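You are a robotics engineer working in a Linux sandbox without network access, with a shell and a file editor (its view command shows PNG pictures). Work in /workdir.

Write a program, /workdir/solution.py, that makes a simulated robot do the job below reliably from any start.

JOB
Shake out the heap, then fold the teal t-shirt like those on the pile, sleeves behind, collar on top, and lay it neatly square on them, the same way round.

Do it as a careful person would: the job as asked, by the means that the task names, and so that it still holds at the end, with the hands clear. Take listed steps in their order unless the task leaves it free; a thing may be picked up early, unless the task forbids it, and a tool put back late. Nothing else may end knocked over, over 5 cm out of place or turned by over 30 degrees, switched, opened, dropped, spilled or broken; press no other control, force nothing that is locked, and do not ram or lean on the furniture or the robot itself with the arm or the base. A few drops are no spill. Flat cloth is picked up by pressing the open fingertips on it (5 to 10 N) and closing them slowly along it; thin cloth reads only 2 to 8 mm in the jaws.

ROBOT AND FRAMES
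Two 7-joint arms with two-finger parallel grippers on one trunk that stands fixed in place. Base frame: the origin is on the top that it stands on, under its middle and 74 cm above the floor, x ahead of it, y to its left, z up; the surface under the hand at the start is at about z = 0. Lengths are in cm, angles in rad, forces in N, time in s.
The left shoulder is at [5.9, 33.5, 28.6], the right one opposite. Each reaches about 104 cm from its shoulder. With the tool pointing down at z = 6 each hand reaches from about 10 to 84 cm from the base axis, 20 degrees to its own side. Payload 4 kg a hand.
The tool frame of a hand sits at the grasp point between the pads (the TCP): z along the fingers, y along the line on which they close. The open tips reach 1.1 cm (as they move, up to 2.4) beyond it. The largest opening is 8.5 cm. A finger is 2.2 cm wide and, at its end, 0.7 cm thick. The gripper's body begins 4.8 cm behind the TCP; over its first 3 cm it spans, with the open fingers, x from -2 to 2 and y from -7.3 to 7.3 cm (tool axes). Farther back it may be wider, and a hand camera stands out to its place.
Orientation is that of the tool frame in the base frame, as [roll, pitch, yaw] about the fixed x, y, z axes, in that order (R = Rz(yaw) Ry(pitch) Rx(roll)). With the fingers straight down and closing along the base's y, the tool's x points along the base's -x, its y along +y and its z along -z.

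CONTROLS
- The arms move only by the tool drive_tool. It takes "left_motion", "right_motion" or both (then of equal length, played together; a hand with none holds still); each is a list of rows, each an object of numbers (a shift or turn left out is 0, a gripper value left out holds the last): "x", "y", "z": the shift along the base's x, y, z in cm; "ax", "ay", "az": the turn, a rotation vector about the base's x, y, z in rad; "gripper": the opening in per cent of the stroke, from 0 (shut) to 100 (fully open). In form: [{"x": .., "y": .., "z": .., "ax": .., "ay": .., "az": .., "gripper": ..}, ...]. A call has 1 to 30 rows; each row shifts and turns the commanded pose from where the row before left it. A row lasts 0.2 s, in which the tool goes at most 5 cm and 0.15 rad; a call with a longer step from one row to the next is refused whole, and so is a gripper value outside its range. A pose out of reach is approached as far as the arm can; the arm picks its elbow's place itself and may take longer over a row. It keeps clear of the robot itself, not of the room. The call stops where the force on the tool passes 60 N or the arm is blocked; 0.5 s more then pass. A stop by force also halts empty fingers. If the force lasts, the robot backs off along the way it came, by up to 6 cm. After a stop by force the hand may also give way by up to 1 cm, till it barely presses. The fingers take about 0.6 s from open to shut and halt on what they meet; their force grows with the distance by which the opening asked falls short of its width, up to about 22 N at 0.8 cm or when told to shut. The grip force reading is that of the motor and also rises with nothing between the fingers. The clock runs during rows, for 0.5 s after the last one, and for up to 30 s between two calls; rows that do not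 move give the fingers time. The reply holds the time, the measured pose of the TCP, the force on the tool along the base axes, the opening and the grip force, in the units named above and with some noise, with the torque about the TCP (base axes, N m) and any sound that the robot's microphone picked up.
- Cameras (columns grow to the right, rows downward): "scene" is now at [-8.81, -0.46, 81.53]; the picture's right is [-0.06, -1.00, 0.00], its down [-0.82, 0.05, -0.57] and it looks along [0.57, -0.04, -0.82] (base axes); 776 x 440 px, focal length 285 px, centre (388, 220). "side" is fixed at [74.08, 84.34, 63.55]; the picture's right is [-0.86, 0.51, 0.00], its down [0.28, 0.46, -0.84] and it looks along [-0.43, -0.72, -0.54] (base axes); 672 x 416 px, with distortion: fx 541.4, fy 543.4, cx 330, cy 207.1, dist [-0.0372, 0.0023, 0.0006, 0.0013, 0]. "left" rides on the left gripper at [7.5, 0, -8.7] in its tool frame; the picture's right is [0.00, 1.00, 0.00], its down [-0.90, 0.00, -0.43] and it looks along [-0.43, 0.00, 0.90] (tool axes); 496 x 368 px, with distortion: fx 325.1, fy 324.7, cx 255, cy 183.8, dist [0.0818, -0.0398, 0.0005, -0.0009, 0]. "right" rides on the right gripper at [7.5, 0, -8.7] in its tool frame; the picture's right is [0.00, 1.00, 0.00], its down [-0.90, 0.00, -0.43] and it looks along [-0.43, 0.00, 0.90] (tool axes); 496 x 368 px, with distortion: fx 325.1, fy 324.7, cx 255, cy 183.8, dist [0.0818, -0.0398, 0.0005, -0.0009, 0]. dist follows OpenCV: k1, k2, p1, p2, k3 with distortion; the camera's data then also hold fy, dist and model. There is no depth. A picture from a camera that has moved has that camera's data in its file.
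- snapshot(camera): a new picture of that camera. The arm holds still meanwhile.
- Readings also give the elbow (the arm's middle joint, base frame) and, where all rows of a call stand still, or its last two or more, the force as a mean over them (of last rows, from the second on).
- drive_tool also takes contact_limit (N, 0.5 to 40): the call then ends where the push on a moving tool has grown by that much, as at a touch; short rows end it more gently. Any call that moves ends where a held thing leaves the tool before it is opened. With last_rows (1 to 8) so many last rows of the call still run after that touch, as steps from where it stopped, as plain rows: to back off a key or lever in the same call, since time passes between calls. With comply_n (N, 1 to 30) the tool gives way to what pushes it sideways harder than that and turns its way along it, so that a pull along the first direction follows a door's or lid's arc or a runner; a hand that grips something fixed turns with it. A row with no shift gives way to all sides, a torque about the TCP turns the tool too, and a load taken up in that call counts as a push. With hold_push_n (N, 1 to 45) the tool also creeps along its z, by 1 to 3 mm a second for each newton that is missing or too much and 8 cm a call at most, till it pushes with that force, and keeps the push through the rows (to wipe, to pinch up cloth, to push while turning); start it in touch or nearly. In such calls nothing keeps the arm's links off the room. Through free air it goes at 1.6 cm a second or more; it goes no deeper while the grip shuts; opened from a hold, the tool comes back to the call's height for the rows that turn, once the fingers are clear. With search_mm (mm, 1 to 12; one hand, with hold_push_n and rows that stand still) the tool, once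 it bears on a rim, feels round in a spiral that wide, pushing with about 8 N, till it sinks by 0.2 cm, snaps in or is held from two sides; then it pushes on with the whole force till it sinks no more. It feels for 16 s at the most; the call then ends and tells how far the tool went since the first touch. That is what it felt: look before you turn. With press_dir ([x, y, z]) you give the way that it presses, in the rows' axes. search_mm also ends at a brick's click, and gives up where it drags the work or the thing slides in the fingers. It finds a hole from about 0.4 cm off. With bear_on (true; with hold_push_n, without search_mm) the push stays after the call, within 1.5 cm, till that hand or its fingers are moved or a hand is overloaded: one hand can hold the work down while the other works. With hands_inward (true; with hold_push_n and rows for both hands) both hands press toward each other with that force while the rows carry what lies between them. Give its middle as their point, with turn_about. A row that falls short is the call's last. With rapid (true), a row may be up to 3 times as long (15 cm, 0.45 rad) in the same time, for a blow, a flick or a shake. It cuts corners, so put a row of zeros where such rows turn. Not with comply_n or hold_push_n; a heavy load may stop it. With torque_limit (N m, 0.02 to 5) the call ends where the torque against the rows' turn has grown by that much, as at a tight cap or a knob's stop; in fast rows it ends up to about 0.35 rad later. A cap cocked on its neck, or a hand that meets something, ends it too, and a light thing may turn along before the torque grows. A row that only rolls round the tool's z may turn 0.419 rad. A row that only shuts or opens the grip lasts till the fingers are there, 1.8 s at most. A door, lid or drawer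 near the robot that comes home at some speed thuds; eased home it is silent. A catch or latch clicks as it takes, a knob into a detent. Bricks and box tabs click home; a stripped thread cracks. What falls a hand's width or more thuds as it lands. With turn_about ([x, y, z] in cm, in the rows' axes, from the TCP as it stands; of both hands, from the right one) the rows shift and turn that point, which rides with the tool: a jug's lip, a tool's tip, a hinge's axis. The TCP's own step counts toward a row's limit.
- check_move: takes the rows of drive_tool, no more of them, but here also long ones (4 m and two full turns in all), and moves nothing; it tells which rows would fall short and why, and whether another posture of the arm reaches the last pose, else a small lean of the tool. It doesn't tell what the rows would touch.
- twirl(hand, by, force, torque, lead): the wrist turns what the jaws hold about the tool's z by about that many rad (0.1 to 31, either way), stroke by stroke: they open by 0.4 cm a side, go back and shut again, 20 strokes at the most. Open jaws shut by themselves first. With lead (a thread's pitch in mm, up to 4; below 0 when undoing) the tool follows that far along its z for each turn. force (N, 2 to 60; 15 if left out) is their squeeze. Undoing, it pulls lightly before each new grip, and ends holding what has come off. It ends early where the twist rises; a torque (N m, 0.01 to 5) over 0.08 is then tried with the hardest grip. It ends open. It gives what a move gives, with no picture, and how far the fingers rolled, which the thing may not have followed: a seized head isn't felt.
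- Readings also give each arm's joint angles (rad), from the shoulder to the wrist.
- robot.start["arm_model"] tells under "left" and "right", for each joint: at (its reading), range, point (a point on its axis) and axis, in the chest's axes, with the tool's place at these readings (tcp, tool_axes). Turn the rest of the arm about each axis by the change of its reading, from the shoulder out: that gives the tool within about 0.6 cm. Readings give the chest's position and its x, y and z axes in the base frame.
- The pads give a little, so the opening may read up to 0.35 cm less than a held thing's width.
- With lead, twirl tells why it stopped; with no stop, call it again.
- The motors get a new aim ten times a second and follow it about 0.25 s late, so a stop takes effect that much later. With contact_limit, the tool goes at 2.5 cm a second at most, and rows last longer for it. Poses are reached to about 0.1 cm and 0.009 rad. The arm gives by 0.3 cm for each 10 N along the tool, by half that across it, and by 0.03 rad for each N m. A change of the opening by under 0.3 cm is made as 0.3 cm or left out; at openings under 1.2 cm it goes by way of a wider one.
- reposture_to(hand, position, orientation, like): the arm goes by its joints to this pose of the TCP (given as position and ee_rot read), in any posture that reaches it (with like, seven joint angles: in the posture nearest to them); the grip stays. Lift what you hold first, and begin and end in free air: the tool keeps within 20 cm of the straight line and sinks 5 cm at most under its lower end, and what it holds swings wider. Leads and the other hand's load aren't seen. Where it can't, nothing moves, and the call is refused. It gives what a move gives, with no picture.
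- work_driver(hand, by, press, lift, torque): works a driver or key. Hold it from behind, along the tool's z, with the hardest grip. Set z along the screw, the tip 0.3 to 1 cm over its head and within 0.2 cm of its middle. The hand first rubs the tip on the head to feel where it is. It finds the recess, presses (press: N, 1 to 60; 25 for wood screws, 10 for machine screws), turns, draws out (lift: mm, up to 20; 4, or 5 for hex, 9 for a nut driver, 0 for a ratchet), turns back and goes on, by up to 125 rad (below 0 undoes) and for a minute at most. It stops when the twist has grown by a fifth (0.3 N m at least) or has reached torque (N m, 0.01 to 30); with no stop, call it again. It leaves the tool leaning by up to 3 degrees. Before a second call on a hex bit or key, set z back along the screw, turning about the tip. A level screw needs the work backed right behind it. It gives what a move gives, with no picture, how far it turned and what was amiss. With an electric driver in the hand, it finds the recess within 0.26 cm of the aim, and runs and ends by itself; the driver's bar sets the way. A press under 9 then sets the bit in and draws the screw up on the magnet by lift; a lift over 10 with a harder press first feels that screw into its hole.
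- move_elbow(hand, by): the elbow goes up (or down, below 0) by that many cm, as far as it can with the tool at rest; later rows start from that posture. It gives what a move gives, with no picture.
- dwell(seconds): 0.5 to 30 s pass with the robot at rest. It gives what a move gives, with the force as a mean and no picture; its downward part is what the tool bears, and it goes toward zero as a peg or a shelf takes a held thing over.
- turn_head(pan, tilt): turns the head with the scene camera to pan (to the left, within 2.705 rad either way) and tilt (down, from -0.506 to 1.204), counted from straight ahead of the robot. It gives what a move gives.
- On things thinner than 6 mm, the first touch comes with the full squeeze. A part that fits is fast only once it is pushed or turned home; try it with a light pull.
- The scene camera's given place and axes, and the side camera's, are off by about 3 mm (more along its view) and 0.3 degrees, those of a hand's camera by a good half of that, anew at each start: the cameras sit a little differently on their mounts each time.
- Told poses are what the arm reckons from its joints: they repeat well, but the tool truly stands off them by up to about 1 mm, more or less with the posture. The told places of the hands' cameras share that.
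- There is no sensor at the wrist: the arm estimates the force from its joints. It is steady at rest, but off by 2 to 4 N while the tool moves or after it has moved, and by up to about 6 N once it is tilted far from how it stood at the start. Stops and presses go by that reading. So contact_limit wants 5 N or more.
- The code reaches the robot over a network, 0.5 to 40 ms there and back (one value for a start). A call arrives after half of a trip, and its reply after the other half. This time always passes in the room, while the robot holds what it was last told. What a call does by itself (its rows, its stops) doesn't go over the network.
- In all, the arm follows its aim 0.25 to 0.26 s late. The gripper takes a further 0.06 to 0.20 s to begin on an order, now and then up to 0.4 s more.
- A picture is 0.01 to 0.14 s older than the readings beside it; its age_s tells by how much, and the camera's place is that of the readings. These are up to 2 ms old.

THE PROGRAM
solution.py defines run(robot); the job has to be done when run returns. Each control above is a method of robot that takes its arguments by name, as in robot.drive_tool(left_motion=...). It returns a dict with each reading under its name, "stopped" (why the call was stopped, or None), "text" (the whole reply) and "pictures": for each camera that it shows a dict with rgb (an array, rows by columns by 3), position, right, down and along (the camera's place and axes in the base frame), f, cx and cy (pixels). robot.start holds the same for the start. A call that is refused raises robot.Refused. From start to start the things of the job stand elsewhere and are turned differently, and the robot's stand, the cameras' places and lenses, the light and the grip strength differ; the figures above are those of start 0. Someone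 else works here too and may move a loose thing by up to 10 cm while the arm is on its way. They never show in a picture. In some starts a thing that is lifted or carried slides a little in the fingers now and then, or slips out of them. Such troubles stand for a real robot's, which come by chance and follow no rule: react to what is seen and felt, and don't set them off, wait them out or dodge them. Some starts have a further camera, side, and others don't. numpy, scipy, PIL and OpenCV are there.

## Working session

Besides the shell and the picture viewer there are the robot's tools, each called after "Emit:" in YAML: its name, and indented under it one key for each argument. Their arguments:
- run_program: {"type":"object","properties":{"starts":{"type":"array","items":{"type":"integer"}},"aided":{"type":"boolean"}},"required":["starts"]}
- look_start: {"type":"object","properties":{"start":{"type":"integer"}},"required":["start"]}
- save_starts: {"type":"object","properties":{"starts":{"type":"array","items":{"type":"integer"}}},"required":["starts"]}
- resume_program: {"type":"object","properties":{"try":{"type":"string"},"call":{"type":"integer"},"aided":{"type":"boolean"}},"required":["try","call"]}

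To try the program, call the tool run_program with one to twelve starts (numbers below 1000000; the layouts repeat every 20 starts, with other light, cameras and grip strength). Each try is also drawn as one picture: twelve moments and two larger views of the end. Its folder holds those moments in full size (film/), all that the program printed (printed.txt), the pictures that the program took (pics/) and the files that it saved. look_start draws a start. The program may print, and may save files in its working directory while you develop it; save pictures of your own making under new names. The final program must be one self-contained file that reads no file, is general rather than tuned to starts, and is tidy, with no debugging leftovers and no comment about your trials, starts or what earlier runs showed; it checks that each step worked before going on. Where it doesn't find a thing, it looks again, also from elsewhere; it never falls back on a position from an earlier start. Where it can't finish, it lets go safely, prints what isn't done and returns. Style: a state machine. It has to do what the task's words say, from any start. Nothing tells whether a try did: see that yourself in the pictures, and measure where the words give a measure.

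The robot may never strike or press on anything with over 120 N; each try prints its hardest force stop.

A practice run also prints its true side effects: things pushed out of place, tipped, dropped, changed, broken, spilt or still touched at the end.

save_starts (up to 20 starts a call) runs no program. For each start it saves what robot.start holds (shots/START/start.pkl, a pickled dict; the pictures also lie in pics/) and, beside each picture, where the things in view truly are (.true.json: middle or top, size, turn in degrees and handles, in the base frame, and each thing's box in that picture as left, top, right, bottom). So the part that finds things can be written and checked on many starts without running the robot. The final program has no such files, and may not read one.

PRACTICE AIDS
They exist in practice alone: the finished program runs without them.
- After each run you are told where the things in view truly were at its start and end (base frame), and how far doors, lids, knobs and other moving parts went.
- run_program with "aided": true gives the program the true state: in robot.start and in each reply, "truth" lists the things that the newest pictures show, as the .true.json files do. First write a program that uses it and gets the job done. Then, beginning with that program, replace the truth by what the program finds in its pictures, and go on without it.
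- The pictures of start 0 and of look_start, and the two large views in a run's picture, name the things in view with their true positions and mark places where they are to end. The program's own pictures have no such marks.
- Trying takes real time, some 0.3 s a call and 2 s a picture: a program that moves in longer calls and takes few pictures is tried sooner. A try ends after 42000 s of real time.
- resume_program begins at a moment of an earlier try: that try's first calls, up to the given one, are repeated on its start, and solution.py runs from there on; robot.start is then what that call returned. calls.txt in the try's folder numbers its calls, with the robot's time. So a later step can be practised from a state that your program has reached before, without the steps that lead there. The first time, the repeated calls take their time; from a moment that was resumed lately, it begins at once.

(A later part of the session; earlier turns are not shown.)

```bash
cd /workdir; cat src/d_arms.py; cat dev.py
```

```text
# ---------------------------------------------------------------- moving

STEADY, BRISK, FAST, JERK = 3.2, 4.8, 9.0, 14.5      # cm a row
TRAVEL_HEIGHT = 16.0
PRESS = 7.0
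LEAST_HOLD = 0.08                                    # the jaws' opening that tells of cloth in them
PARKED = {"left": poses((42, 44), 28, 0.0), "right": poses((42, -44), 28, 0.0)}
PARKED_JOINTS = [-0.3, 0.35, 0.0, 1.7, 0.0, 1.1, 0.3]


class Setback(Exception):
    """A step has not worked; the job goes on from what is seen then."""


def leg(goals=None, speed=BRISK, rows=1, grip=None):
    """A straight stretch to the poses {hand: pose}; grip is an opening for the hands of the move."""
    return goals or {}, speed, rows, grip


def at(paths, index):
    return {hand: path[index] for hand, path in paths.items()}


def moved(goals, xy=(0.0, 0.0), z=0.0):
    return {hand: shifted(pose, xy, z) for hand, pose in goals.items()}


def shaking(goals, strokes, depth):
    return [leg(rows=1)] + [leg(moved(goals, z=-depth), JERK), leg(goals, JERK)] * strokes


class Arms:
    """Both arms, with the poses that they were last told."""

    def __init__(self, robot):
        self.robot, self.reading, self.pose = robot, robot.start, {}
        for hand in HANDS:
            roll = self.reading[hand + "_joint angles"][6] * (-1 if hand == "left" else 1)
            place = np.array(self.reading[hand + "_position"])
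            self.pose[hand] = poses(place[:2], place[2], azimuth(hand, place) + roll)
            self.pose[hand] = self.measured(hand)

    def measured(self, hand):
        axes = Rotation.from_euler("xyz", self.reading[hand + "_ee_rot"]).as_matrix()
        tip = np.array(self.reading[hand + "_position"]) + TCP_TO_TIP * axes[:, 2]
        lean = lean_towards(axes[:2, 2], np.arctan2(length(axes[:2, 2]), -axes[2, 2]))
        upright = Rotation.from_rotvec(at_height(-lean, 0.0)).apply(axes[:, 0])
        told = self.pose[hand][3]
        return poses(tip[:2], tip[2], told + wrap(heading_of(upright) - told), lean)

    def opening(self, hand):
        return self.reading[hand + "_grip_width"]

    def drive(self, rows, **options):
        self.reading = self.robot.drive_tool(**{h + "_motion": r for h, r in rows.items()}, **options)
        return self.reading["stopped"]

    def steps(self, start, goal, count):
        """The shifts and turns of count equal steps."""
        way = np.linspace(start, goal, count + 1)
        axes = tool_axes(way)
        turns = Rotation.from_matrix(axes[1:] @ np.swapaxes(axes[:-1], 1, 2)).as_rotvec()
        return np.diff(way[:, :3] - TCP_TO_TIP * axes[..., 2], axis=0), turns

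    def rows_for(self, legs, hands):
        """The rows of each hand for legs, the leg that each row belongs to, and the poses at the end."""
        rows, owners, here = {hand: [] for hand in hands}, [], dict(self.pose)
        for number, (goals, speed, count, grip) in enumerate(legs):
            there = {hand: np.array(goals.get(hand, here[hand])) for hand in hands}
            for pose in there.values():
                pose[2] = max(pose[2], 0.0)
            most_turn = 0.145 if speed <= BRISK else 0.3
            while True:
                steps = {hand: self.steps(here[hand], there[hand], count) for hand in hands}
                excess = max(max(length(shifts).max() / speed, length(turns).max() / most_turn)
                             for shifts, turns in steps.values())
                if excess <= 1:
                    break
                count = max(count + 1, int(count * excess))
            for hand, (shifts, turns) in steps.items():
                for step in np.round(np.c_[shifts, turns], 5):
                    row = dict(zip(("x", "y", "z", "ax", "ay", "az"), map(float, step)))
                    rows[hand].append(row if grip is None else dict(row, gripper=grip))
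            owners += [number] * count
            here.update(there)
        return rows, owners, here

    def move(self, *legs, **options):
        """Runs legs, skipping a goal on the way that is out of reach.

        Raises Setback where the arms miss the last goal or are stopped, save by a contact limit."""
        hands = [hand for hand in HANDS if any(hand in goals for goals, *_ in legs)]
        rows, owners, end = self.rows_for(legs, hands)
        rapid = {"rapid": True} if any(speed > BRISK for _, speed, *_ in legs) else {}
        for first in range(0, len(owners), 30):
            stopped = self.drive({hand: r[first:first + 30] for hand, r in rows.items()}, **options, **rapid)
            short = re.search(r"out of reach[^\n]*?row (\d+)", self.reading["text"])
            if stopped or short:
                break
        self.pose = end
        miss = max(length((self.measured(hand) - end[hand])[:3]) for hand in hands)
        if stopped or short or miss > 2.5:
            self.settle(hands)
        if stopped and "contact_limit" not in options:
            raise Setback(stopped)
        if not stopped and short:
            rest = legs[owners[first + int(short[1]) - 1] + 1:]
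            if any(goals for goals, *_ in rest):
                return self.move(*rest, **options)
        if not stopped and miss > 2.5:
            raise Setback("an arm fell short of its goal")
        return stopped

    def settle(self, hands):
        """Takes the measured poses as the told ones."""
        for hand in hands:
            self.pose[hand] = self.measured(hand)

    def unwound(self, paths):
        """The paths with whole turns taken off their headings, so that the last joints can follow."""
        result = {}
        for hand, path in paths.items():
            roll = np.unwrap(path[:, 3] - np.unwrap(azimuth(hand, path)))
            turns = np.round((roll.max() + roll.min()) / (4 * np.pi))
            result[hand] = path - poses((0, 0), 0, 2 * np.pi * turns)
        return result

    def route(self, goals, grip=None):
        """Legs that take empty hands over everything on the table to their goals."""
        start = dict(self.pose, **self.lifted({hand: self.pose[hand] for hand in goals}))
        end = dict(start, **self.lifted(goals))
        routes = [[start, end]]
        for hand, other in (HANDS, HANDS[::-1]):
            routes.append([start, {hand: end[hand], other: start[other]}, end])
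            routes.append([start, {hand: end[hand], other: PARKED[other]}, end])
        routes.append([start, PARKED, end])

        def margin(route):
            return ease({hand: np.concatenate([np.linspace(a[hand], b[hand], 8)
                                               for a, b in zip(route, route[1:])]) for hand in HANDS})

        best = max(routes, key=lambda route: min(margin(route), 1.0) - 0.01 * len(route))
        return [leg(stop, FAST, grip=grip if i else None) for i, stop in enumerate(best)]

    def travel(self, goals, grip=None):
        self.move(*self.route(goals, grip=grip))

    def twisted(self, hand):
        return abs(self.reading[hand + "_joint angles"][2]) > 0.9

    def park(self):
        """Takes both hands out of the head camera's view, and gives twisted arms their plain posture."""
        try:
            self.travel(PARKED, grip=100)
        except Setback as setback:
            print(f"On the way to the side: {setback}")
        for hand in HANDS:
            if self.twisted(hand) or length((self.measured(hand) - PARKED[hand])[:4]) > 2.5:
                self.reading = self.robot.reposture_to(
                    hand=hand, position=shifted(PARKED[hand], z=TCP_TO_TIP)[:3].tolist(), like=PARKED_JOINTS,
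                    orientation=Rotation.from_matrix(tool_axes(PARKED[hand])).as_euler("xyz").tolist())
                self.pose[hand] = PARKED[hand]
                self.settle([hand])

    def approach(self, goals, opening, hover):
        """Brings the open fingertips to hover over the goals."""
        above = moved(goals, z=hover)
        everyone = dict(PARKED, **{hand: in_reach(hand, pose) for hand, pose in moved(above, z=4.0).items()})
        self.move(*self.route(everyone, grip=opening), leg(everyone, FAST), leg(above, 2.1))

    def pinch(self, hands, opening, hover):
        """Presses the hovering fingertips on the cloth and closes them slowly.

        The closing rows sway by a trifle, as a row at rest would wait for the fingers."""
        rows = [{"z": 0.0}] * int(TUNE["settle"] + 3.5 * hover)
        rows += [{"x": 0.08 * (-1) ** i, "gripper": float(max(opening * (1 - i / TUNE["closing"]), 0))}
                 for i in range(1, TUNE["closing"] + 3)]
        stopped = self.drive({hand: rows for hand in hands}, hold_push_n=PRESS, press_dir=[0, 0, -1])
        self.settle(hands)
        for hand in hands:
            self.pose[hand][2] -= 0.25
        if stopped:
            raise Setback(stopped)
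        if not all(map(self.holds, hands)):
            self.drive({hand: [{"gripper": 0.0}] for hand in hands})

    def follow(self, paths, speeds, opening):
        """Takes held cloth along the last stretches of paths, lets go of it and draws the fingers off."""
        self.move(*[leg(at(paths, i - len(speeds) - 2), speed) for i, speed in enumerate(speeds)])
        self.check_hold(paths)
        off, up = ({hand: in_reach(hand, path[i]) for hand, path in paths.items()} for i in (-2, -1))
        self.move(leg(at(paths, -3), grip=opening), leg(off, 1.5), leg(up), leg(self.lifted(up), grip=100))
        self.shed(paths)

    @staticmethod
    def lifted(goals, height=TRAVEL_HEIGHT):
        return {hand: in_reach(hand, shifted(pose, z=height - pose[2])) if pose[2] < height else pose
                for hand, pose in goals.items()}

    def snagged(self, hand):
        """Whether cloth covers an open fingertip."""
        picture = self.robot.snapshot(camera=hand)["pictures"][hand]
        pose = self.measured(hand)
        spots = np.array(list(itertools.product([0.5, 0.9], [-4.4, 4.4], [-3.6, -3.0, -2.4])))
        column, row, _ = project(picture, pose[:3] + spots @ tool_axes(pose).T)
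        colour = cv2.blur(picture["rgb"], (3, 3))[row.astype(int), column.astype(int)].astype(float)
        return np.count_nonzero(is_teal(colour) & (colour[:, 1] > 40)) >= 3

    def shed(self, hands):
        """Shakes off cloth that has caught on the open fingers."""
        for height in (26.0, 36.0, 46.0):
            caught = {hand: self.pose[hand] for hand in hands if self.snagged(hand)}
            if not caught:
                return
            print("Cloth has caught on a finger.")
            high = {hand: reaching(hand, pose) for hand, pose in self.lifted(caught, height).items()}
            self.move(leg(high), *shaking(high, 2, 10.0))

    def release(self, hands):
        """Opens the hands where they are and lifts them off the cloth."""
        shut = [hand for hand in hands if self.opening(hand) < 3.0]
        if shut:
            self.drive({hand: [{"gripper": 50}] for hand in shut})
            self.settle(shut)
            self.move(leg(self.lifted({hand: self.pose[hand] for hand in shut}, 8.0)),
                      leg(self.lifted({hand: self.pose[hand] for hand in shut}), rows=2, grip=100))
            self.shed(shut)

    def holds(self, hand):
        return LEAST_HOLD < self.opening(hand) < 2.5

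    def check_hold(self, hands):
        for hand in hands:
            if not self.holds(hand):
                raise Setback(f"the {hand} hand holds no cloth")

    def picture(self, camera):
        picture = dict(self.robot.snapshot(camera=camera)["pictures"][camera])
        spheres = [MAST[:6]]
        for hand in HANDS:
            body = arm_spheres(hand, self.measured(hand), np.array(self.reading[hand + "_elbow"]))
            spheres.append(body[:10] if hand == camera else body)
        picture["free"] = unblocked(picture, np.concatenate(spheres), camera in HANDS)
        return picture

    def overhead(self, points, backs=(-0.05, 0.05, 0.15, 0.25), heights=(40, 46, 52, 58, 64, 70), hands=HANDS):
        """A picture straight down on the points, taken from a little behind them, with the hand that can best."""
        if any(map(self.twisted, HANDS)):
            self.park()
        middle, best = (points.min(0) + points.max(0)) / 2, None
        roll, back, height = (a.ravel() for a in np.meshgrid(np.linspace(-2.2, 2.2, 17), backs, heights))
        for hand in hands:
            other = HANDS[hand == "left"]
            heading = heading_of(middle - SHOULDER[hand][:2]) + roll
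            ways = direction(heading)
            camera = middle - (back * height)[:, None] * ways
            options = poses(camera, height, heading, lean_towards(ways, CAMERA_TILT))
            options[:, :3] -= tool_axes(options) @ CAMERA_ON_HAND
            sights = (points - camera[:, None]) / height[:, None, None]
            up, aside = np.sum(sights * ways[:, None], -1), np.abs(np.sum(sights * left_of(ways)[:, None], -1))
            framed = np.min([0.68 - aside, 0.5 - np.abs(up), np.maximum(up + 0.1, 0.28 - aside)], axis=(0, 2))
            wrist = options[:, :2] - WRIST_TO_TIP * pointing(options[:, 4:])[:, :2]
            margin = np.min([ease({hand: options[:, None], other: PARKED[other][None, None]}) - 1.0,
                             0.5 * (length(wrist - SHOULDER[hand][:2]) - 16), 0.5 * framed * height], axis=0)
            margin = np.minimum(margin, 1.5) - 0.2 * np.abs(roll) - 0.03 * height
            if best is None or margin.max() > best[0]:
                best = margin.max(), hand, options[margin.argmax()]
        self.travel(dict(PARKED, **{best[1]: best[2]}), grip=100)
        return best[1], self.picture(best[1])


# ================= DEV =================
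import time as _t, pickle as _pk, traceback as _tb
_LOG=open('log.txt','w'); _T0=_t.time(); _TRUTH={}
def L(*a): print(*a,file=_LOG,flush=True)
def R1(x): return np.round(np.asarray(x,float),1).tolist()
class Proxy:
    def __init__(s,r): s.r=r; s.start=r.start; s.Refused=r.Refused; s.n=0
    def __getattr__(s,name):
        def call(**k):
            a=getattr(s.r,name)(**k); s.n+=1
            for t in a.get('truth',[]) or []:
                if t.get('name')=='teal t-shirt': _TRUTH.update(t)
            if name=='snapshot':
                p=a['pictures'][k['camera']]; _pk.dump(dict(a,pictures={k['camera']:p},T=dict(_TRUTH)),open(f"snap_{s.n:03d}_{k['camera']}.pkl",'wb'))
                L(f"  {s.n} snap {k['camera']}", *( [_TRUTH['own_corners'],'neck',_TRUTH['neck'],'open',_TRUTH['lies_open'],'top',_TRUTH['top_z']] if _TRUTH else []))
            elif 'clock' in a:
                rows=len(k.get('left_motion') or k.get('right_motion') or [])
                L(f"  {s.n} {_t.time()-_T0:.0f}s clk {a['clock']:.1f} {name[:5]} {rows} {[x[:6] for x in k if 'motion' not in x]}",*[f"{h[0]}{R1(a[h+'_position'])} w{a[h+'_grip_width']} F{R1(a[h+'_force'])} q3={a[h+'_joint angles'][2]:.1f} q7={a[h+'_joint angles'][6]:.1f}" for h in HANDS],a['stopped'] or '')
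                extra=[l for l in a.get('text','').split('\n') if l and not l.startswith(('clock','left_','right_','chest','head','left joints','right joints'))]
                if extra and not a['stopped']: L('      TEXT',extra)
            return a
        return call
def _wrap(cls,name,before=None,after=None):
    f=getattr(cls,name)
    def g(s,*a,**k):
        if before: before(s,*a)
        r=f(s,*a,**k)
        if after: after(s,r,*a)
        return r
    g.__name__=name; setattr(cls,name,g)
_N=[0]
def _save(job,tag):
    _N[0]+=1
    _pk.dump(dict(colour=(job.view.colour-1).astype(np.uint8),seen=job.view.seen,shirt=job.shirt,T=dict(_TRUTH),hist=list(job.history),call=job.robot.n),open(f'view_{_N[0]:02d}_{tag}.pkl','wb'))
for _n in ('survey','inspect','shake','stretch','spread','smooth','fold_first_side','fold_second_side','fold_half','stack','check_stack','take_back','let_go'):
    _wrap(Job,_n,before=lambda s,n=_n:L('STATE',n))
_wrap(Job,'see_shirt',after=lambda s,r,*a:(_save(s,s.history[-1]),L('  shirt area',round(area(s.shirt)),'long',R1(longest_way(s.shirt)[1])) if r else None))
_wrap(Job,'measure_pile',after=lambda s,p,*a:L('  pile',R1(p.middle),'collar',R1(np.degrees(wrap(p.collar))),R1(p.size),'top',R1(p.top),'emblem',R1(turned(p.emblem-p.middle,-p.collar))))
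def _kp(f): return np.array([f.locate(on_side(p,s),[0,1])[0] for p in (HEM,CUFF) for s in (1,-1)])
def _err(f):
    if not _TRUTH: return 0
    T=np.array(_TRUTH['own_corners'])[:,:2]; K=_kp(f)
    return min(length(K-T).max(),length(K[[1,0,3,2]]-T).max(),length(K[[1,0,2,3]]-T).max(),length(K[[0,1,3,2]]-T).max())
_wrap(Matcher,'fit',after=lambda s,r,*a:L('  fits',[f'c{f.cost:.2f} o{f.overlap:.2f} e{_err(f):.0f}' for f in r[:4]],R1(r[0].frame.middle),R1(np.degrees(wrap(r[0].frame.neck)))))
_LAY={}
_wrap(Planner,'two_hand_lay',after=lambda s,r,*a:_LAY.update({id(r[1]):(r[1],R1(r[0]),R1(a[0][0].middle[r[2]]),R1(np.degrees(a[0][0].neck[r[2]])))}))
_wrap(Job,'lay',before=lambda s,p,*a:L('  lay',*_LAY[id(p)][1:]))
_wrap(Job,'hang',before=lambda s,p,*a:L('  hang ease',R1(ease(p))))
_wrap(Planner,'flat_lay',after=lambda s,r,hold,now,h,side:L('  first',h[0],'side',side,R1(r[0])) if now is _JOB[0].arms.pose else None)
def _shape(s,r,*a):
    hs=np.arange(2.,44,6); L('  sides',R1(r.reach(0,1,hs)),R1(r.reach(0,-1,hs)),'ends',R1(r.ends([-9,-6,0,6,9])),'frame',R1(r.frame.middle),R1(np.degrees(r.frame.neck)))
_wrap(Job,'look_down',after=_shape)
def _flat(s,r,S):
    hem,sh=S.ends([-13,-7,0,7,13])[0],S.ends([-9,-7,7,9])[1]
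    L('  flat?',bool(r),'w',R1(S.widths().min()),'hem',R1(np.ptp(hem)),R1(sh-np.median(hem)),'cr',R1(100*creased(s.view,filled(S.frame.to_table(PANEL))&s.shirt)),'m',R1(list(s.planner.folding_margins(S.frame))))
_wrap(Job,'lies_flat',after=_flat)
_JOB=[]
_en=emblem_near
def emblem_near(view,place,radius):
    r=_en(view,place,radius)
    if radius==12.0 and (r is None or length(r-place)>0.6): L('  emblem off',None if r is None else R1(r-place))
    return r
_unw=Arms.unwound
def _unwound(s,paths):
    if _JOB[0].history[-1] not in ('inspect','stretch'): L('  ease',R1(ease(paths)))
    return _unw(s,paths)
Arms.unwound=_unwound
_pic=Arms.picture
_move=Arms.move
def _mv(s,*legs,**k):
    r=_move(s,*legs,**k)
    if FILM and any(LEAST_HOLD<s.opening(h)<2 for h in HANDS) and 'contact_limit' not in k:
        for c in ('side','scene'):
            if c in s.robot.start['pictures']: s.robot.r.snapshot(camera=c); s.robot.n+=1
    return r
Arms.move=_mv
FILM=True
VARIANTS={(54, 0, 33, 48, -53, 26): {}, (50, 53, 25, 38, -2, 35): {}, (51, 56, 29, 37, 4, 32): {'test_back': 1}, (46, 43, 28, 38, 2, 29): {}, (45, 44, 29, 38, 2, 32): {'hem_tilt': 0.06, 'half_tilt': 0.06}, (41, 46, 34, 38, -1, 35): {'hem_tilt': 0.06, 'half_tilt': 0.06}, (48, 45, 35, 38, 1, 28): {'hem_tilt': 0.06, 'half_tilt': 0.06}, (41, 48, 27, 38, -1, 26): {'hem_tilt': 0.06, 'half_tilt': 0.06, 'test_back': 1}, (46, 60, 25, 38, 1, 27): {'onward': 0.0, 'closing': 8, 'settle': 4}, (47, 45, 30, 38, 3, 31): {'onward': 0.0, 'closing': 8, 'settle': 4}, (51, 53, 30, 38, 0, 26): {'hem_tilt': 0.06, 'half_tilt': 0.06, 'onward': 0.0, 'closing': 8, 'settle': 4}, (48, 56, 26, 37, 4, 33): {'hem_tilt': 0.06, 'half_tilt': 0.06, 'onward': 0.0, 'closing': 8, 'settle': 4}}
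REAL=9000
_ins=Job.inspect
def inspect(s):
    r=_ins(s)
    if _t.time()-_T0>REAL and r.__name__!='fold_first_side': raise GiveUp('real time')
    return r
Job.inspect=inspect
_chk=Job.check_stack
def check_stack(s):
    r=_chk(s)
    if TUNE.get('test_back'): s.arms.picture('scene'); s.take_back(); s.arms.park(); s.arms.picture('scene')
    if r is None: s.arms.picture('scene')
    return r
Job.check_stack=check_stack
def _mis(s,r,o): L('  misfit',R1(r),'edges',R1(np.abs(turned(o.footprint(0.0)-s.middle,-s.collar))-s.size/2),'emblem',R1(turned(o.emblem-s.emblem,-s.collar)),'T',{k:_TRUTH.get(k) for k in('centre','corners','top_z')})
_wrap(Pile,'misfit',after=_mis)
_wrap(Planner,'stacking',after=lambda s,r,f,fold,end:L('  stacking',R1(r[0]),'fold',R1(fold),'end',R1(end),'fill',R1(100*area(_JOB[0].shirt)/np.diff(np.percentile(f.to_pattern(PLACES[_JOB[0].shirt]),[.5,99.5],axis=0),axis=0).prod()),'size',R1(np.diff(np.percentile(f.to_pattern(PLACES[_JOB[0].shirt]),[.5,99.5],axis=0),axis=0)[0])))
def print(*a,**k):
    import builtins
    builtins.print(*a,**dict(k,file=_LOG,flush=True))
def run(robot):
    v=VARIANTS.get(tuple(round(x) for x in robot.start['left_position']+robot.start['right_position']),{}); TUNE.update(v); L('VARIANT',v)
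    job=Job(Proxy(robot)); _JOB.append(job); job.grips=globals().get('PRE',[]); job.face=int(__import__('os').environ.get('FACE',0)); TUNE.update(eval(__import__('os').environ.get('TUNE','{}')))
    try: job.run()
    except GiveUp as e: L('GIVEUP',e)
    except Exception: L(_tb.format_exc())
    job.arms.settle(HANDS); L('END',' '.join(job.history))
```

```bash
cd /workdir; cat src/e_plan.py
```

```text
# ---------------------------------------------------------------- planning
# Tracks are the ways (2, n, 6) of two pinched points, in pattern axes or in those of a lay.
# The last two poses of a track that lays cloth down are those by which the open hand leaves it.

TUNE = dict(side_opening=42, side_inset=0.6, hem_drag=6.0, side_drag=5.0, half_opening=42, half_inset=0.8,
            sweep=5.0, pack_opening=62, pack_inset=1.5, pack_tilt=0.1, relax=2.5, side_relax=2.5,
            settle=3, closing=5, onward=1.0, inward=1.0, hem_tilt=0.0, half_tilt=0.0, tip_inset=2.8, end=0.4, misfit=2.6, size_limit=2.4)
STROKE = 8.5
GRIP_SPACING = 7.5           # of the hands from the middle line, where they hold an end of the folded shirt
SPLAY = 0.1
BOARD_RIM = np.array([2.7, 1.3])         # by so much the board is longer and wider than the shirts on it
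LANE = np.array([[-9, 23.0], [9, 23], [9, -31], [-9, -31]])          # the shirt drawn out by one hand
LANE_ENDS = np.array([[0, 21.0], [0, -29]])
SHEET = np.array([[-27, 23.0], [27, 23], [16, -9], [-16, -9]])       # the shirt laid down by its two ends


class Hold:
    """Two corners by which the shirt is hung up.

    They are pinched at insets, and the cloth then hangs from the points, so deep and so far beyond the hands."""

    def __init__(self, corners, insets, points, depth, overhang):
        self.corners, self.insets, self.points = np.array(corners), np.array(insets), np.array(points)
        self.depth, self.overhang, self.span = depth, overhang, length(self.points[1] - self.points[0])

    def axes(self, side):
        """The points on one side of the pattern, the line through them and the way out of the shirt."""
        points = on_side(self.points, side)
        line = unit(points[1] - points[0])
        return points, line, left_of(line) * np.sign(left_of(line) @ (points[0] - MIDDLE))

    def side_for(self, line, front):
        """The side whose lay puts the front down, for hands along a line and the way that the front faces."""
        _, own_line, out = self.axes(1)
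        return int(np.sign((left_of(own_line) @ out) * (left_of(line) @ front)))

    def tracks(self, side, span):
        points, line, out = self.axes(side)
        ends = points.mean(0) + np.outer([-0.5, 0.5], line * span)
        drag = TUNE["hem_drag" if self is BY_HEM else "side_drag"]
        return np.array([lay_track(end, out, self.depth, heading_of(line), drag, sign * line)
                         for sign, end in zip((1, -1), ends)])


BY_SIDE = Hold([HEM, CUFF], [[-0.7, 1.6], [-1.7, -0.6]], [[15.0, 1.4], [19.6, 41.8]], 47.0, 2.0)
BY_HEM = Hold([HEM, -HEM], [[-1.5, 0.7], [1.5, 0.7]], [[15.4, 2.4], [-15.4, 2.4]], 43.0, 5.0)


def gathered(opening, inset):
    """How much of an edge a pinch takes between the jaws."""
    return inset + STROKE * opening / 200


def carried(start, end, shares):
    """Poses (2, n, 6) on the way between two pairs of poses, which keep their distance as the pair turns."""
    shares, lines = np.asarray(shares, float), [pair[1, :2] - pair[0, :2] for pair in (start, end)]
    way = start[:, None] + (end - start)[:, None] * shares[:, None]
    half = 0.5 * np.interp(shares, [0, 1], length(np.array(lines)))[:, None] * direction(
        heading_of(lines[0]) + shares * wrap(heading_of(lines[1]) - heading_of(lines[0])))
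    way[..., :2] = way[..., :2].mean(0) + np.array([-half, half])
    return way


def with_leaving(track, off, rise, up=(0.0, 0.0)):
    """The track, and then the poses that draw the open fingers off the cloth and up, with these level shifts."""
    clear = shifted(track[-1], off, rise)
    return np.r_[track, [clear, shifted(clear, up, 6.0)]]


def lay_track(end, way, depth, heading, drag, inward=(0.0, 0.0)):
    """Lays cloth that hangs depth below the hand along the way, so that the hand ends at end.

    The hand leaves inward, which frees a finger that has got between the two plies."""
    back = np.array([depth + drag, depth + drag, 0.5 * depth + 0.7 * drag, 5.0, 0.0])
    z = np.array([depth + 5.0, depth + 1.0, 0.5 * depth, 3.5, 1.0])
    inward = TUNE["inward"] * np.asarray(inward)
    return with_leaving(poses(end - back[:, None] * way, z, heading), TUNE["onward"] * way + inward, 1.5, inward)


def arc(start, end, floor, heading, lean=(0.0, 0.0)):
    """A track over a half circle from start to end, which it reaches at the height floor."""
    turn = np.linspace(0, np.pi, 7)
    way, radius = unit(np.subtract(end, start)), length(np.subtract(end, start)) / 2
    z = 0.85 * radius * np.sin(turn) + floor * np.minimum(turn, 1.0)
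    return poses(start + way * radius * (1 - np.cos(turn))[:, None], z, heading, lean)


def side_fold_tracks(side, starts=None, crease=10.4):
    """Folds one side, with its sleeve, over onto the back."""
    starts = on_side([[16.4, 1.5], [22.0, 35.0]], side) if starts is None else starts
    tracks = []
    for start in starts:
        held = side * start[0] - gathered(TUNE["side_opening"], 0.0)
        tracks.append(with_leaving(arc(start, [side * (2 * crease - held), start[1]], 1.3, np.pi / 2),
                                   [-side * TUNE["sweep"], 0.0], 0.5))
    return np.array(tracks)


def half_fold_tracks(hem=(-1.0, -1.0), crease=22.0, spacing=8.7):
    """Folds the hem up to the shoulders."""
    inset, held = TUNE["half_inset"], gathered(TUNE["half_opening"], TUNE["half_inset"])
    return np.array([with_leaving(
        arc([side * spacing, edge + inset], [side * spacing, 2 * crease - edge - held], 1.8, 0.0,
            lean_towards([-side, 0], SPLAY) + lean_towards([0, 1.0], TUNE["half_tilt"])), [0.0, 2.5], 0.3) for side, edge in zip((1, -1), hem)])


def pair(along, z, lean=0.0):
    """Tracks of both hands on an end of the folded shirt; along and lean may differ between the hands."""
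    along, lean = (np.broadcast_to(values, (2, len(z))) for values in (along, lean))
    return np.array([poses(np.c_[np.full(len(z), side * GRIP_SPACING), along[i]], z, 0.0,
                           lean_towards([-side, 0], SPLAY) + lean_towards([0, 1.0], lean[i]))
                     for i, side in enumerate((1, -1))])


def lifting_tracks(fold=(22.0, 22.0)):
    """Lifts the folded shirt by its fold till it hangs."""
    along = np.array(fold)[:, None] + TUNE["pack_inset"] + [0.0, 1.0, 2.0, 1.0]
    return pair(along, [0.0, 5.0, 15.0, 27.0], TUNE["pack_tilt"] * np.array([1, 1, 0, 0]))


def stacking_tracks(top, end, leans):
    """Lays the hanging folded shirt from the collar end of a pile that is top high, till the hands are at end."""
    along = np.r_[-7.0, end * np.array([0.0, 0.36, 0.68, 0.86, 1.0])]
    z = top + np.array([20.7, 18.0, 14.0, 7.5, 4.0, 2.2])
    tracks = pair(along, z, np.outer(leans, [0.0, 0.2, 0.6, 1.0, 1.0, 1.0]))
    return np.array([with_leaving(track, [0.0, 2.5], 1.0) for track in tracks])


LEANS = list(itertools.product((0.0, 0.3, 0.55), repeat=2))


def dotted(polygon):
    """Points on and within a polygon."""
    rim = np.concatenate([np.linspace(a, b, int(length(b - a) / 4) + 1, endpoint=False)
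                          for a, b in zip(polygon, np.roll(polygon, -1, 0))])
    centre = polygon.mean(0)
    return np.r_[rim, centre + 0.6 * (rim[::2] - centre), [centre]]


def merit(*margins):
    """Margins as one figure, in which the tightest counts most."""
    return -2 * np.log(np.sum(np.exp(-np.array(margins) / 2), axis=0))


class Planner:
    """Chooses where on the free table the shirt is laid."""

    def __init__(self, table, pile):
        distances = np.array([length(PLACES - SHOULDER[hand][:2]) for hand in HANDS]).min(0)
        self.pile, self.off_pile = pile, -signed_distance(filled(pile.footprint(BOARD_RIM)))
        self.on_table = signed_distance(table)
        self.room = signed_distance(table & ~filled(pile.footprint(1.3)) & (length(PLACES) > 7.5)
                                    & (distances > 6.0) & (distances < 71.0))
        self.lanes = self.places(LANE, [(LANE_ENDS[0], LANE_ENDS[1] + [u, 0]) for u in (-4, 4)])
        self.sheets = self.places(SHEET, [SHEET[:2], SHEET[1:3], SHEET[::3], SHEET[2:]])
        stackings = pile.frame.tracks(np.array([stacking_tracks(pile.top, 19.5, leans) for leans in LEANS]))
        self.first = max(HANDS, key=lambda hand: best_margin(stackings, [hand]).max())
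        flats, clearance = self.roomy(np.clip(PATTERN, [-22, 0], [22, 99]) * [1, 1.03] - [0, 0.5], 5, 24)
        askew = np.abs(wrap(flats.neck - pile.frame.neck))
        lay = self.margin(flats.tracks(BY_HEM.tracks(1, 34.0)[:, [0, 4]]))
        self.flats = self.best_of(flats, merit(clearance + 1.0, lay + 2.0, *self.folding_margins(flats)) - 1.5 * askew)
        self.best_flat = Frame(self.flats[0].middle[0], self.flats[0].neck[0])
        spreads, clearance = self.roomy(np.clip(PATTERN, [-23, 0], [23, 42]), 10, 24)
        lift = self.margin(spreads.tracks(poses(BY_HEM.points[:, None], [0.0, 12.0])))
        turn = np.abs(wrap(spreads.neck - self.best_flat.neck))
        self.spreads = self.best_of(spreads, merit(clearance, lift, 8 * (1.7 - turn)))

    def clear(self, tracks):
        """How far the fingertips on tracks (..., 2, n, 6) keep off the pile."""
        return np.maximum(sample(self.off_pile, tracks[..., :2]) - 2.0,
                          tracks[..., 2] - self.pile.top - 1.0).min((-1, -2))

    def margin(self, tracks, firsts=HANDS):
        return np.minimum(best_margin(tracks, firsts), self.clear(tracks) + 1.0)

    def places(self, polygon, pairs):
        """Frames for a shape of the shirt, and their merit where it is to be pinched again at pairs of points."""
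        frames, clearance = self.roomy(polygon, 15, 50)
        tracks = [frames.tracks(poses(np.array(pair), 0.0, heading_of(pair[1] - pair[0]))[:, None]) for pair in pairs]
        return self.best_of(frames, merit(clearance, *(self.margin(track) for track in tracks)))

    @staticmethod
    def best_of(frames, merits):
        best = np.argsort(-merits)[:160]
        return Frame(frames.middle[best], frames.neck[best]), merits[best]

    def roomy(self, polygon, step, keep):
        """For each turn, the few frames in which a polygon has the most room, and that room."""
        middles = PLACES[::8, ::8][self.room[::8, ::8] > -30].reshape(-1, 2)
        middles = middles[(middles[:, 0] > 8) & (np.abs(middles[:, 1]) < 45)]
        points, found = dotted(polygon) - MIDDLE, []
        for neck in np.radians(np.arange(0, 360, step)):
            room = sample(self.room, middles[:, None] + turned(points, neck - np.pi / 2))
            clearance = room.min(1) + 0.02 * np.minimum(room, 8).mean(1)
            found += [(*middles[i], neck, clearance[i]) for i in np.argsort(-clearance)[:keep]]
        found = np.array(found)
        found = found[found[:, 3] > min(found[:, 3].max(), 2.0) - 5.0]
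        return Frame(found[:, :2], found[:, 2]), found[:, 3]

    def folding_margins(self, frames):
        """The margins of the folds, and of taking the folded shirt to the pile."""
        for tracks in (side_fold_tracks(1), side_fold_tracks(-1), half_fold_tracks()):
            yield self.margin(frames.tracks(tracks[:, [0, 3, 6]]))
        yield self.margin(frames.tracks(lifting_tracks()[:, ::3]), [self.first])
        yield 8 * (1.6 - np.abs(wrap(frames.neck - self.pile.frame.neck)))

    def stacking(self, frame, fold, end):
        """The margin and the paths that take the folded shirt by its fold and lay it on the pile."""
        lifting, options = frame.tracks(lifting_tracks(fold)), []
        for leans in LEANS:
            laying = self.pile.frame.tracks(stacking_tracks(self.pile.top, end, leans))
            laying[..., 3] = lifting[0, 0, 3] + wrap(laying[0, 0, 3] - lifting[0, 0, 3])
            between = carried(lifting[:, -1], laying[:, 0], [0.33, 0.67])
            margin, paths = both_hands(np.concatenate([lifting, between, laying], 1), self.first)
            options.append((min(margin, 1.0) - 0.5 * sum(leans), margin, paths))
        return max(options, key=lambda option: option[0])[1:]

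    def lane(self, hand):
        """The path on which one hand draws the hanging shirt out over the table."""
        frames, merits = self.lanes
        paths = frames.tracks(lay_track(MIDDLE, np.array([0.0, 1.0]), 54.0, 0.0, 3.0))
        paths[..., 3] = azimuth(hand, paths)
        paths = reaching(hand, paths)
        margin = ease({hand: finer(paths), HANDS[hand == "left"]: PARKED[HANDS[hand == "left"]][None, None]})
        inland = sample(self.on_table, paths[:, 0, :2]) - 4.0
        return paths[merit(merits, margin, inland, self.clear(paths[:, None])).argmax()]

    def two_hand_lay(self, places, tracks, first, now, overhang=0.0):
        """The best lay at one of the places for hands that are at the poses now, with the hand first on track 0."""
        hands = (first, HANDS[first == "left"])
        tracks = places[0].tracks(tracks)
        line = heading_of(now[hands[1]][:2] - now[hands[0]][:2])
        turn = wrap(heading_of(tracks[:, 1, 0, :2] - tracks[:, 0, 0, :2]) - line)
        paths = {}
        for i, hand in enumerate(hands):
            tracks[:, i, :, 3] = (now[hand][3] + turn)[:, None]
            paths[hand] = reaching(hand, tracks[:, i])
        whole = {hand: finer(np.concatenate([np.broadcast_to(now[hand], path[:, :1].shape), path[:, [0, 2, 5]]], 1))
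                 for hand, path in paths.items()}
        ends = tracks[:, :, 0, :2]
        beyond = overhang * unit(ends[:, 1] - ends[:, 0])
        off_mast = length(np.linspace(ends[:, 0] - beyond, ends[:, 1] + beyond, 12)).min(0) - 3.0
        merits = merit(places[1], ease(whole), self.clear(tracks) + 1.0, off_mast, 10 * (1.9 - np.abs(turn)))
        best = merits.argmax()
        return merits[best], {hand: path[best] for hand, path in paths.items()}, best

    def sheet_lay(self, now):
        """The best lay of the shirt that hangs between its two ends."""
        half = length(now["left"][:2] - now["right"][:2]) / 2
        tracks = np.array([lay_track(MIDDLE + [sign * half, 0], np.array([0.0, 1.0]), 33.0, 0.0, 5.0, [-sign, 0])
                           for sign in (-1, 1)])
        return max((self.two_hand_lay(self.sheets, tracks, hand, now) for hand in HANDS), key=lambda lay: lay[0])

    def flat_lay(self, hold, now, first, side):
        """The best lay of the shirt that hangs open."""
        tracks = hold.tracks(side, length(now["left"][:2] - now["right"][:2]))
        places = self.flats if hold is BY_HEM else self.spreads
        return self.two_hand_lay(places, tracks, first, now, hold.overhang)
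```

```bash
cd /workdir; cat src/a_geo.py
```

```text
"""Shake out a crumpled t-shirt, fold it like those on the pile and lay it on them."""
import itertools
import re

import cv2
import numpy as np
from scipy.optimize import minimize
from scipy.spatial.transform import Rotation

HANDS = ("left", "right")

# ---------------------------------------------------------------- geometry


def unit(v):
    v = np.asarray(v, float)
    return v / np.maximum(np.linalg.norm(v, axis=-1, keepdims=True), 1e-9)


def heading_of(v):
    v = np.asarray(v, float)
    return np.arctan2(v[..., 1], v[..., 0])


def direction(angle):
    return np.stack([np.cos(angle), np.sin(angle)], -1)


def left_of(v):
    v = np.asarray(v, float)
    return np.stack([-v[..., 1], v[..., 0]], -1)


def wrap(angle):
    return (angle + np.pi) % (2 * np.pi) - np.pi


def turned(points, angle):
    points = np.asarray(points, float)
    return points * np.cos(angle) + left_of(points) * np.sin(angle)


def at_height(xy, z):
    xy = np.asarray(xy, float)
    return np.concatenate([xy, np.broadcast_to(z, xy.shape[:-1])[..., None]], -1)


def length(v):
    return np.linalg.norm(v, axis=-1)


# ---------------------------------------------------------------- arm model
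# A hand's pose is [x, y, z, heading, lean_x, lean_y]: the place of the shut fingertips, with the
# tool pointing down and its camera towards the heading, then turned by the level rotation lean.

SHOULDER = {"left": np.array([6.0, 33.0, 28.6]), "right": np.array([6.0, -33.0, 28.6])}
UPPER_ARM, FOREARM, WRIST_TO_TIP, TCP_TO_TIP = 42.1, 31.4, 33.8, 2.4
CAMERA_ON_HAND, CAMERA_TILT = np.array([7.5, 0.0, -11.1]), 0.445
MAST = np.array([[0.0, 0, 3, 6.5], [2.0, 0, 9, 5.5]]
                + [[-3 - z / 12, 0, z, 4.5] for z in range(14, 71, 7)])


def poses(xy, z, heading=0.0, lean=(0.0, 0.0)):
    xy, lean = np.asarray(xy, float), np.asarray(lean, float)
    columns = np.broadcast_arrays(xy[..., 0], xy[..., 1], z, heading, lean[..., 0], lean[..., 1])
    return np.stack(columns, -1).astype(float)


def shifted(pose, xy=(0.0, 0.0), z=0.0):
    return pose + poses(xy, z)


def lean_towards(xy, angle):
    """The lean that swings the fingers by angle towards the level direction xy."""
    return -left_of(unit(xy)) * np.asarray(angle)[..., None]


def pointing(lean):
    """Where the fingers point at a lean."""
    angle = length(lean)
    return at_height(left_of(unit(lean)) * np.sin(angle)[..., None], -np.cos(angle))


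def tool_axes(pose):
    """Rotation matrices of the tool for poses (..., 6)."""
    flat = pose.reshape(-1, 6)
    c, s = np.cos(flat[:, 3]), np.sin(flat[:, 3])
    zero = np.zeros_like(c)
    down = np.stack([c, s, zero, s, -c, zero, zero, zero, zero - 1], -1).reshape(-1, 3, 3)
    lean = Rotation.from_rotvec(at_height(flat[:, 4:], 0.0)).as_matrix()
    return (lean @ down).reshape(pose.shape[:-1] + (3, 3))


def azimuth(hand, pose):
    return heading_of(pose[..., :2] - SHOULDER[hand][:2])


def elbow_for(hand, wrist):
    """The elbow's highest place for a place of the wrist."""
    shoulder = SHOULDER[hand]
    line = unit(wrist - shoulder)
    span = np.clip(length(wrist - shoulder), 12, UPPER_ARM + FOREARM - 0.1)[..., None]
    along = (span ** 2 + UPPER_ARM ** 2 - FOREARM ** 2) / (2 * span)
    upward = unit(np.array([0, 0, 1.0]) - line * line[..., 2:])
    return shoulder + line * along + upward * np.sqrt(np.maximum(UPPER_ARM ** 2 - along ** 2, 0))


def reaching(hand, pose):
    """Poses in the air lean outward as far as their height and distance demand."""
    extra = np.linspace(0, 1.4, 21)
    leans = pose[..., None, 4:] + lean_towards(direction(azimuth(hand, pose))[..., None, :], extra)
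    fingers = pointing(leans)
    wrist = pose[..., None, :3] - WRIST_TO_TIP * fingers
    straight = np.sum(unit(wrist - elbow_for(hand, wrist)) * fingers, -1)
    excess = np.maximum(length(wrist - SHOULDER[hand]) - 70.0, 30 * (np.cos(1.86) - straight))
    choice = np.minimum(np.maximum(excess, 0).argmin(-1), np.select([pose[..., 2] > 5, pose[..., 2] > 0.7], [20, 4], 0))
    lean = np.take_along_axis(leans, choice[..., None, None], -2)[..., 0, :]
    return np.concatenate([pose[..., :4], lean], -1)


def in_reach(hand, pose):
    """The pose, moved towards or from the shoulder where the arm would be stretched or folded up."""
    wrist = pose[..., :3] - WRIST_TO_TIP * pointing(pose[..., 4:]) - SHOULDER[hand]
    near, far = (np.sqrt(np.maximum(span ** 2 - wrist[..., 2] ** 2, 0)) for span in (25.5, 72.0))
    out = length(wrist[..., :2])
    return pose + poses(unit(wrist[..., :2]) * (np.clip(out, near, far) - out)[..., None], 0.0)


def finer(path):
    """A path (..., n, 6) with the middles of its stretches added."""
    return np.concatenate([path[..., :1, :], np.stack([(path[..., :-1, :] + path[..., 1:, :]) / 2, path[..., 1:, :]],
                                                      -2).reshape(path.shape[:-2] + (-1, 6))], -2)


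def arm_spheres(hand, pose, elbow=None):
    """Spheres (..., n, 4) that cover an arm."""
    shoulder, tip, axes = SHOULDER[hand], pose[..., :3], tool_axes(pose)
    wrist = tip - WRIST_TO_TIP * axes[..., 2]
    elbow = elbow_for(hand, wrist) if elbow is None else elbow
    parts = [(np.broadcast_to(shoulder * [1, 1, f], tip.shape), 5.2) for f in (0.1, 0.4, 0.7, 1.0)]
    parts += [(shoulder + (elbow - shoulder) * f, 5.2) for f in (0.17, 0.34, 0.5, 0.67, 0.84, 1.0)]
    parts += [(elbow + (wrist - elbow) * f, 4.8) for f in (0.2, 0.4, 0.6, 0.8, 1.0)]
    for x, z, radius in ((0, -27.5, 4.6), (0, -21.5, 4.4), (0, -15.5, 4.2), (0, -9.5, 4.0),
                         (0, -3.5, 2.2), (7.5, -12, 2.8), (5.0, -18.5, 3.6)):
        parts.append((tip + axes[..., 0] * x + axes[..., 2] * z, radius))
    return np.stack([at_height(centre, radius) for centre, radius in parts], -2)


def gap_between(a, b):
    a3, b3 = a[..., :3], b[..., :3]
    square = (np.sum(a3 ** 2, -1)[..., :, None] + np.sum(b3 ** 2, -1)[..., None, :]
              - 2 * a3 @ np.swapaxes(b3, -1, -2))
    return (np.sqrt(np.maximum(square, 0)) - a[..., :, None, 3] - b[..., None, :, 3]).min((-1, -2))


def ease(paths):
    """Least margin, in cm, to the limits of reach, joints and robot along paths {hand: (..., n, 6)}."""
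    margins, bodies = [], []
    for hand, path in paths.items():
        axes = tool_axes(path)
        wrist = path[..., :3] - WRIST_TO_TIP * axes[..., 2]
        elbow = elbow_for(hand, wrist)
        span = length(wrist - SHOULDER[hand])
        fore = np.einsum("...i,...ij->...j", unit(wrist - elbow), axes)
        bend, roll = np.arccos(np.clip(fore[..., 2], -1, 1)), heading_of(fore)
        body = arm_spheres(hand, path, elbow)
        bodies.append(body)
        out = np.minimum(length(wrist[..., :2] - SHOULDER[hand][:2]), length(path[..., :2] - SHOULDER[hand][:2]))
        margins += [span - 24.6, 2 * (72.5 - span), 25 * (2.0 - bend), out - 17.0,
                    15 * (2.95 - np.abs(np.unwrap(roll, axis=-1))),
                    gap_between(body[..., 4:, :], MAST), gap_between(body[..., 15:, :], body[..., :4, :]) - 1]
    if len(bodies) == 2:
        margins.append(gap_between(*bodies) - 2)
    return np.min(np.broadcast_arrays(*margins), axis=(0, -1))


def each_way(tracks, first):
    """The margins and the paths by hand of the ways to run two tracks (..., 2, n, 6), the first with the hand first.

    A track's heading runs along the cloth, so each camera may face either way."""
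    hands = (first, HANDS[first == "left"])
    base = [reaching(hand, tracks[..., i, :, :]) for i, hand in enumerate(hands)]
    for flips in itertools.product((0.0, np.pi), repeat=2):
        paths = {hand: path + poses((0, 0), 0, flip) for hand, path, flip in zip(hands, base, flips)}
        margin = ease(paths)
        for hand, path in paths.items():
            margin = margin - 0.1 * np.abs(wrap(path[..., 3] - azimuth(hand, path))).max(-1)
        yield margin, paths


def best_margin(tracks, firsts=HANDS):
    return np.max([margin for first in firsts for margin, _ in each_way(tracks, first)], axis=0)


def both_hands(tracks, first):
    return max(each_way(tracks, first), key=lambda way: way[0])
```

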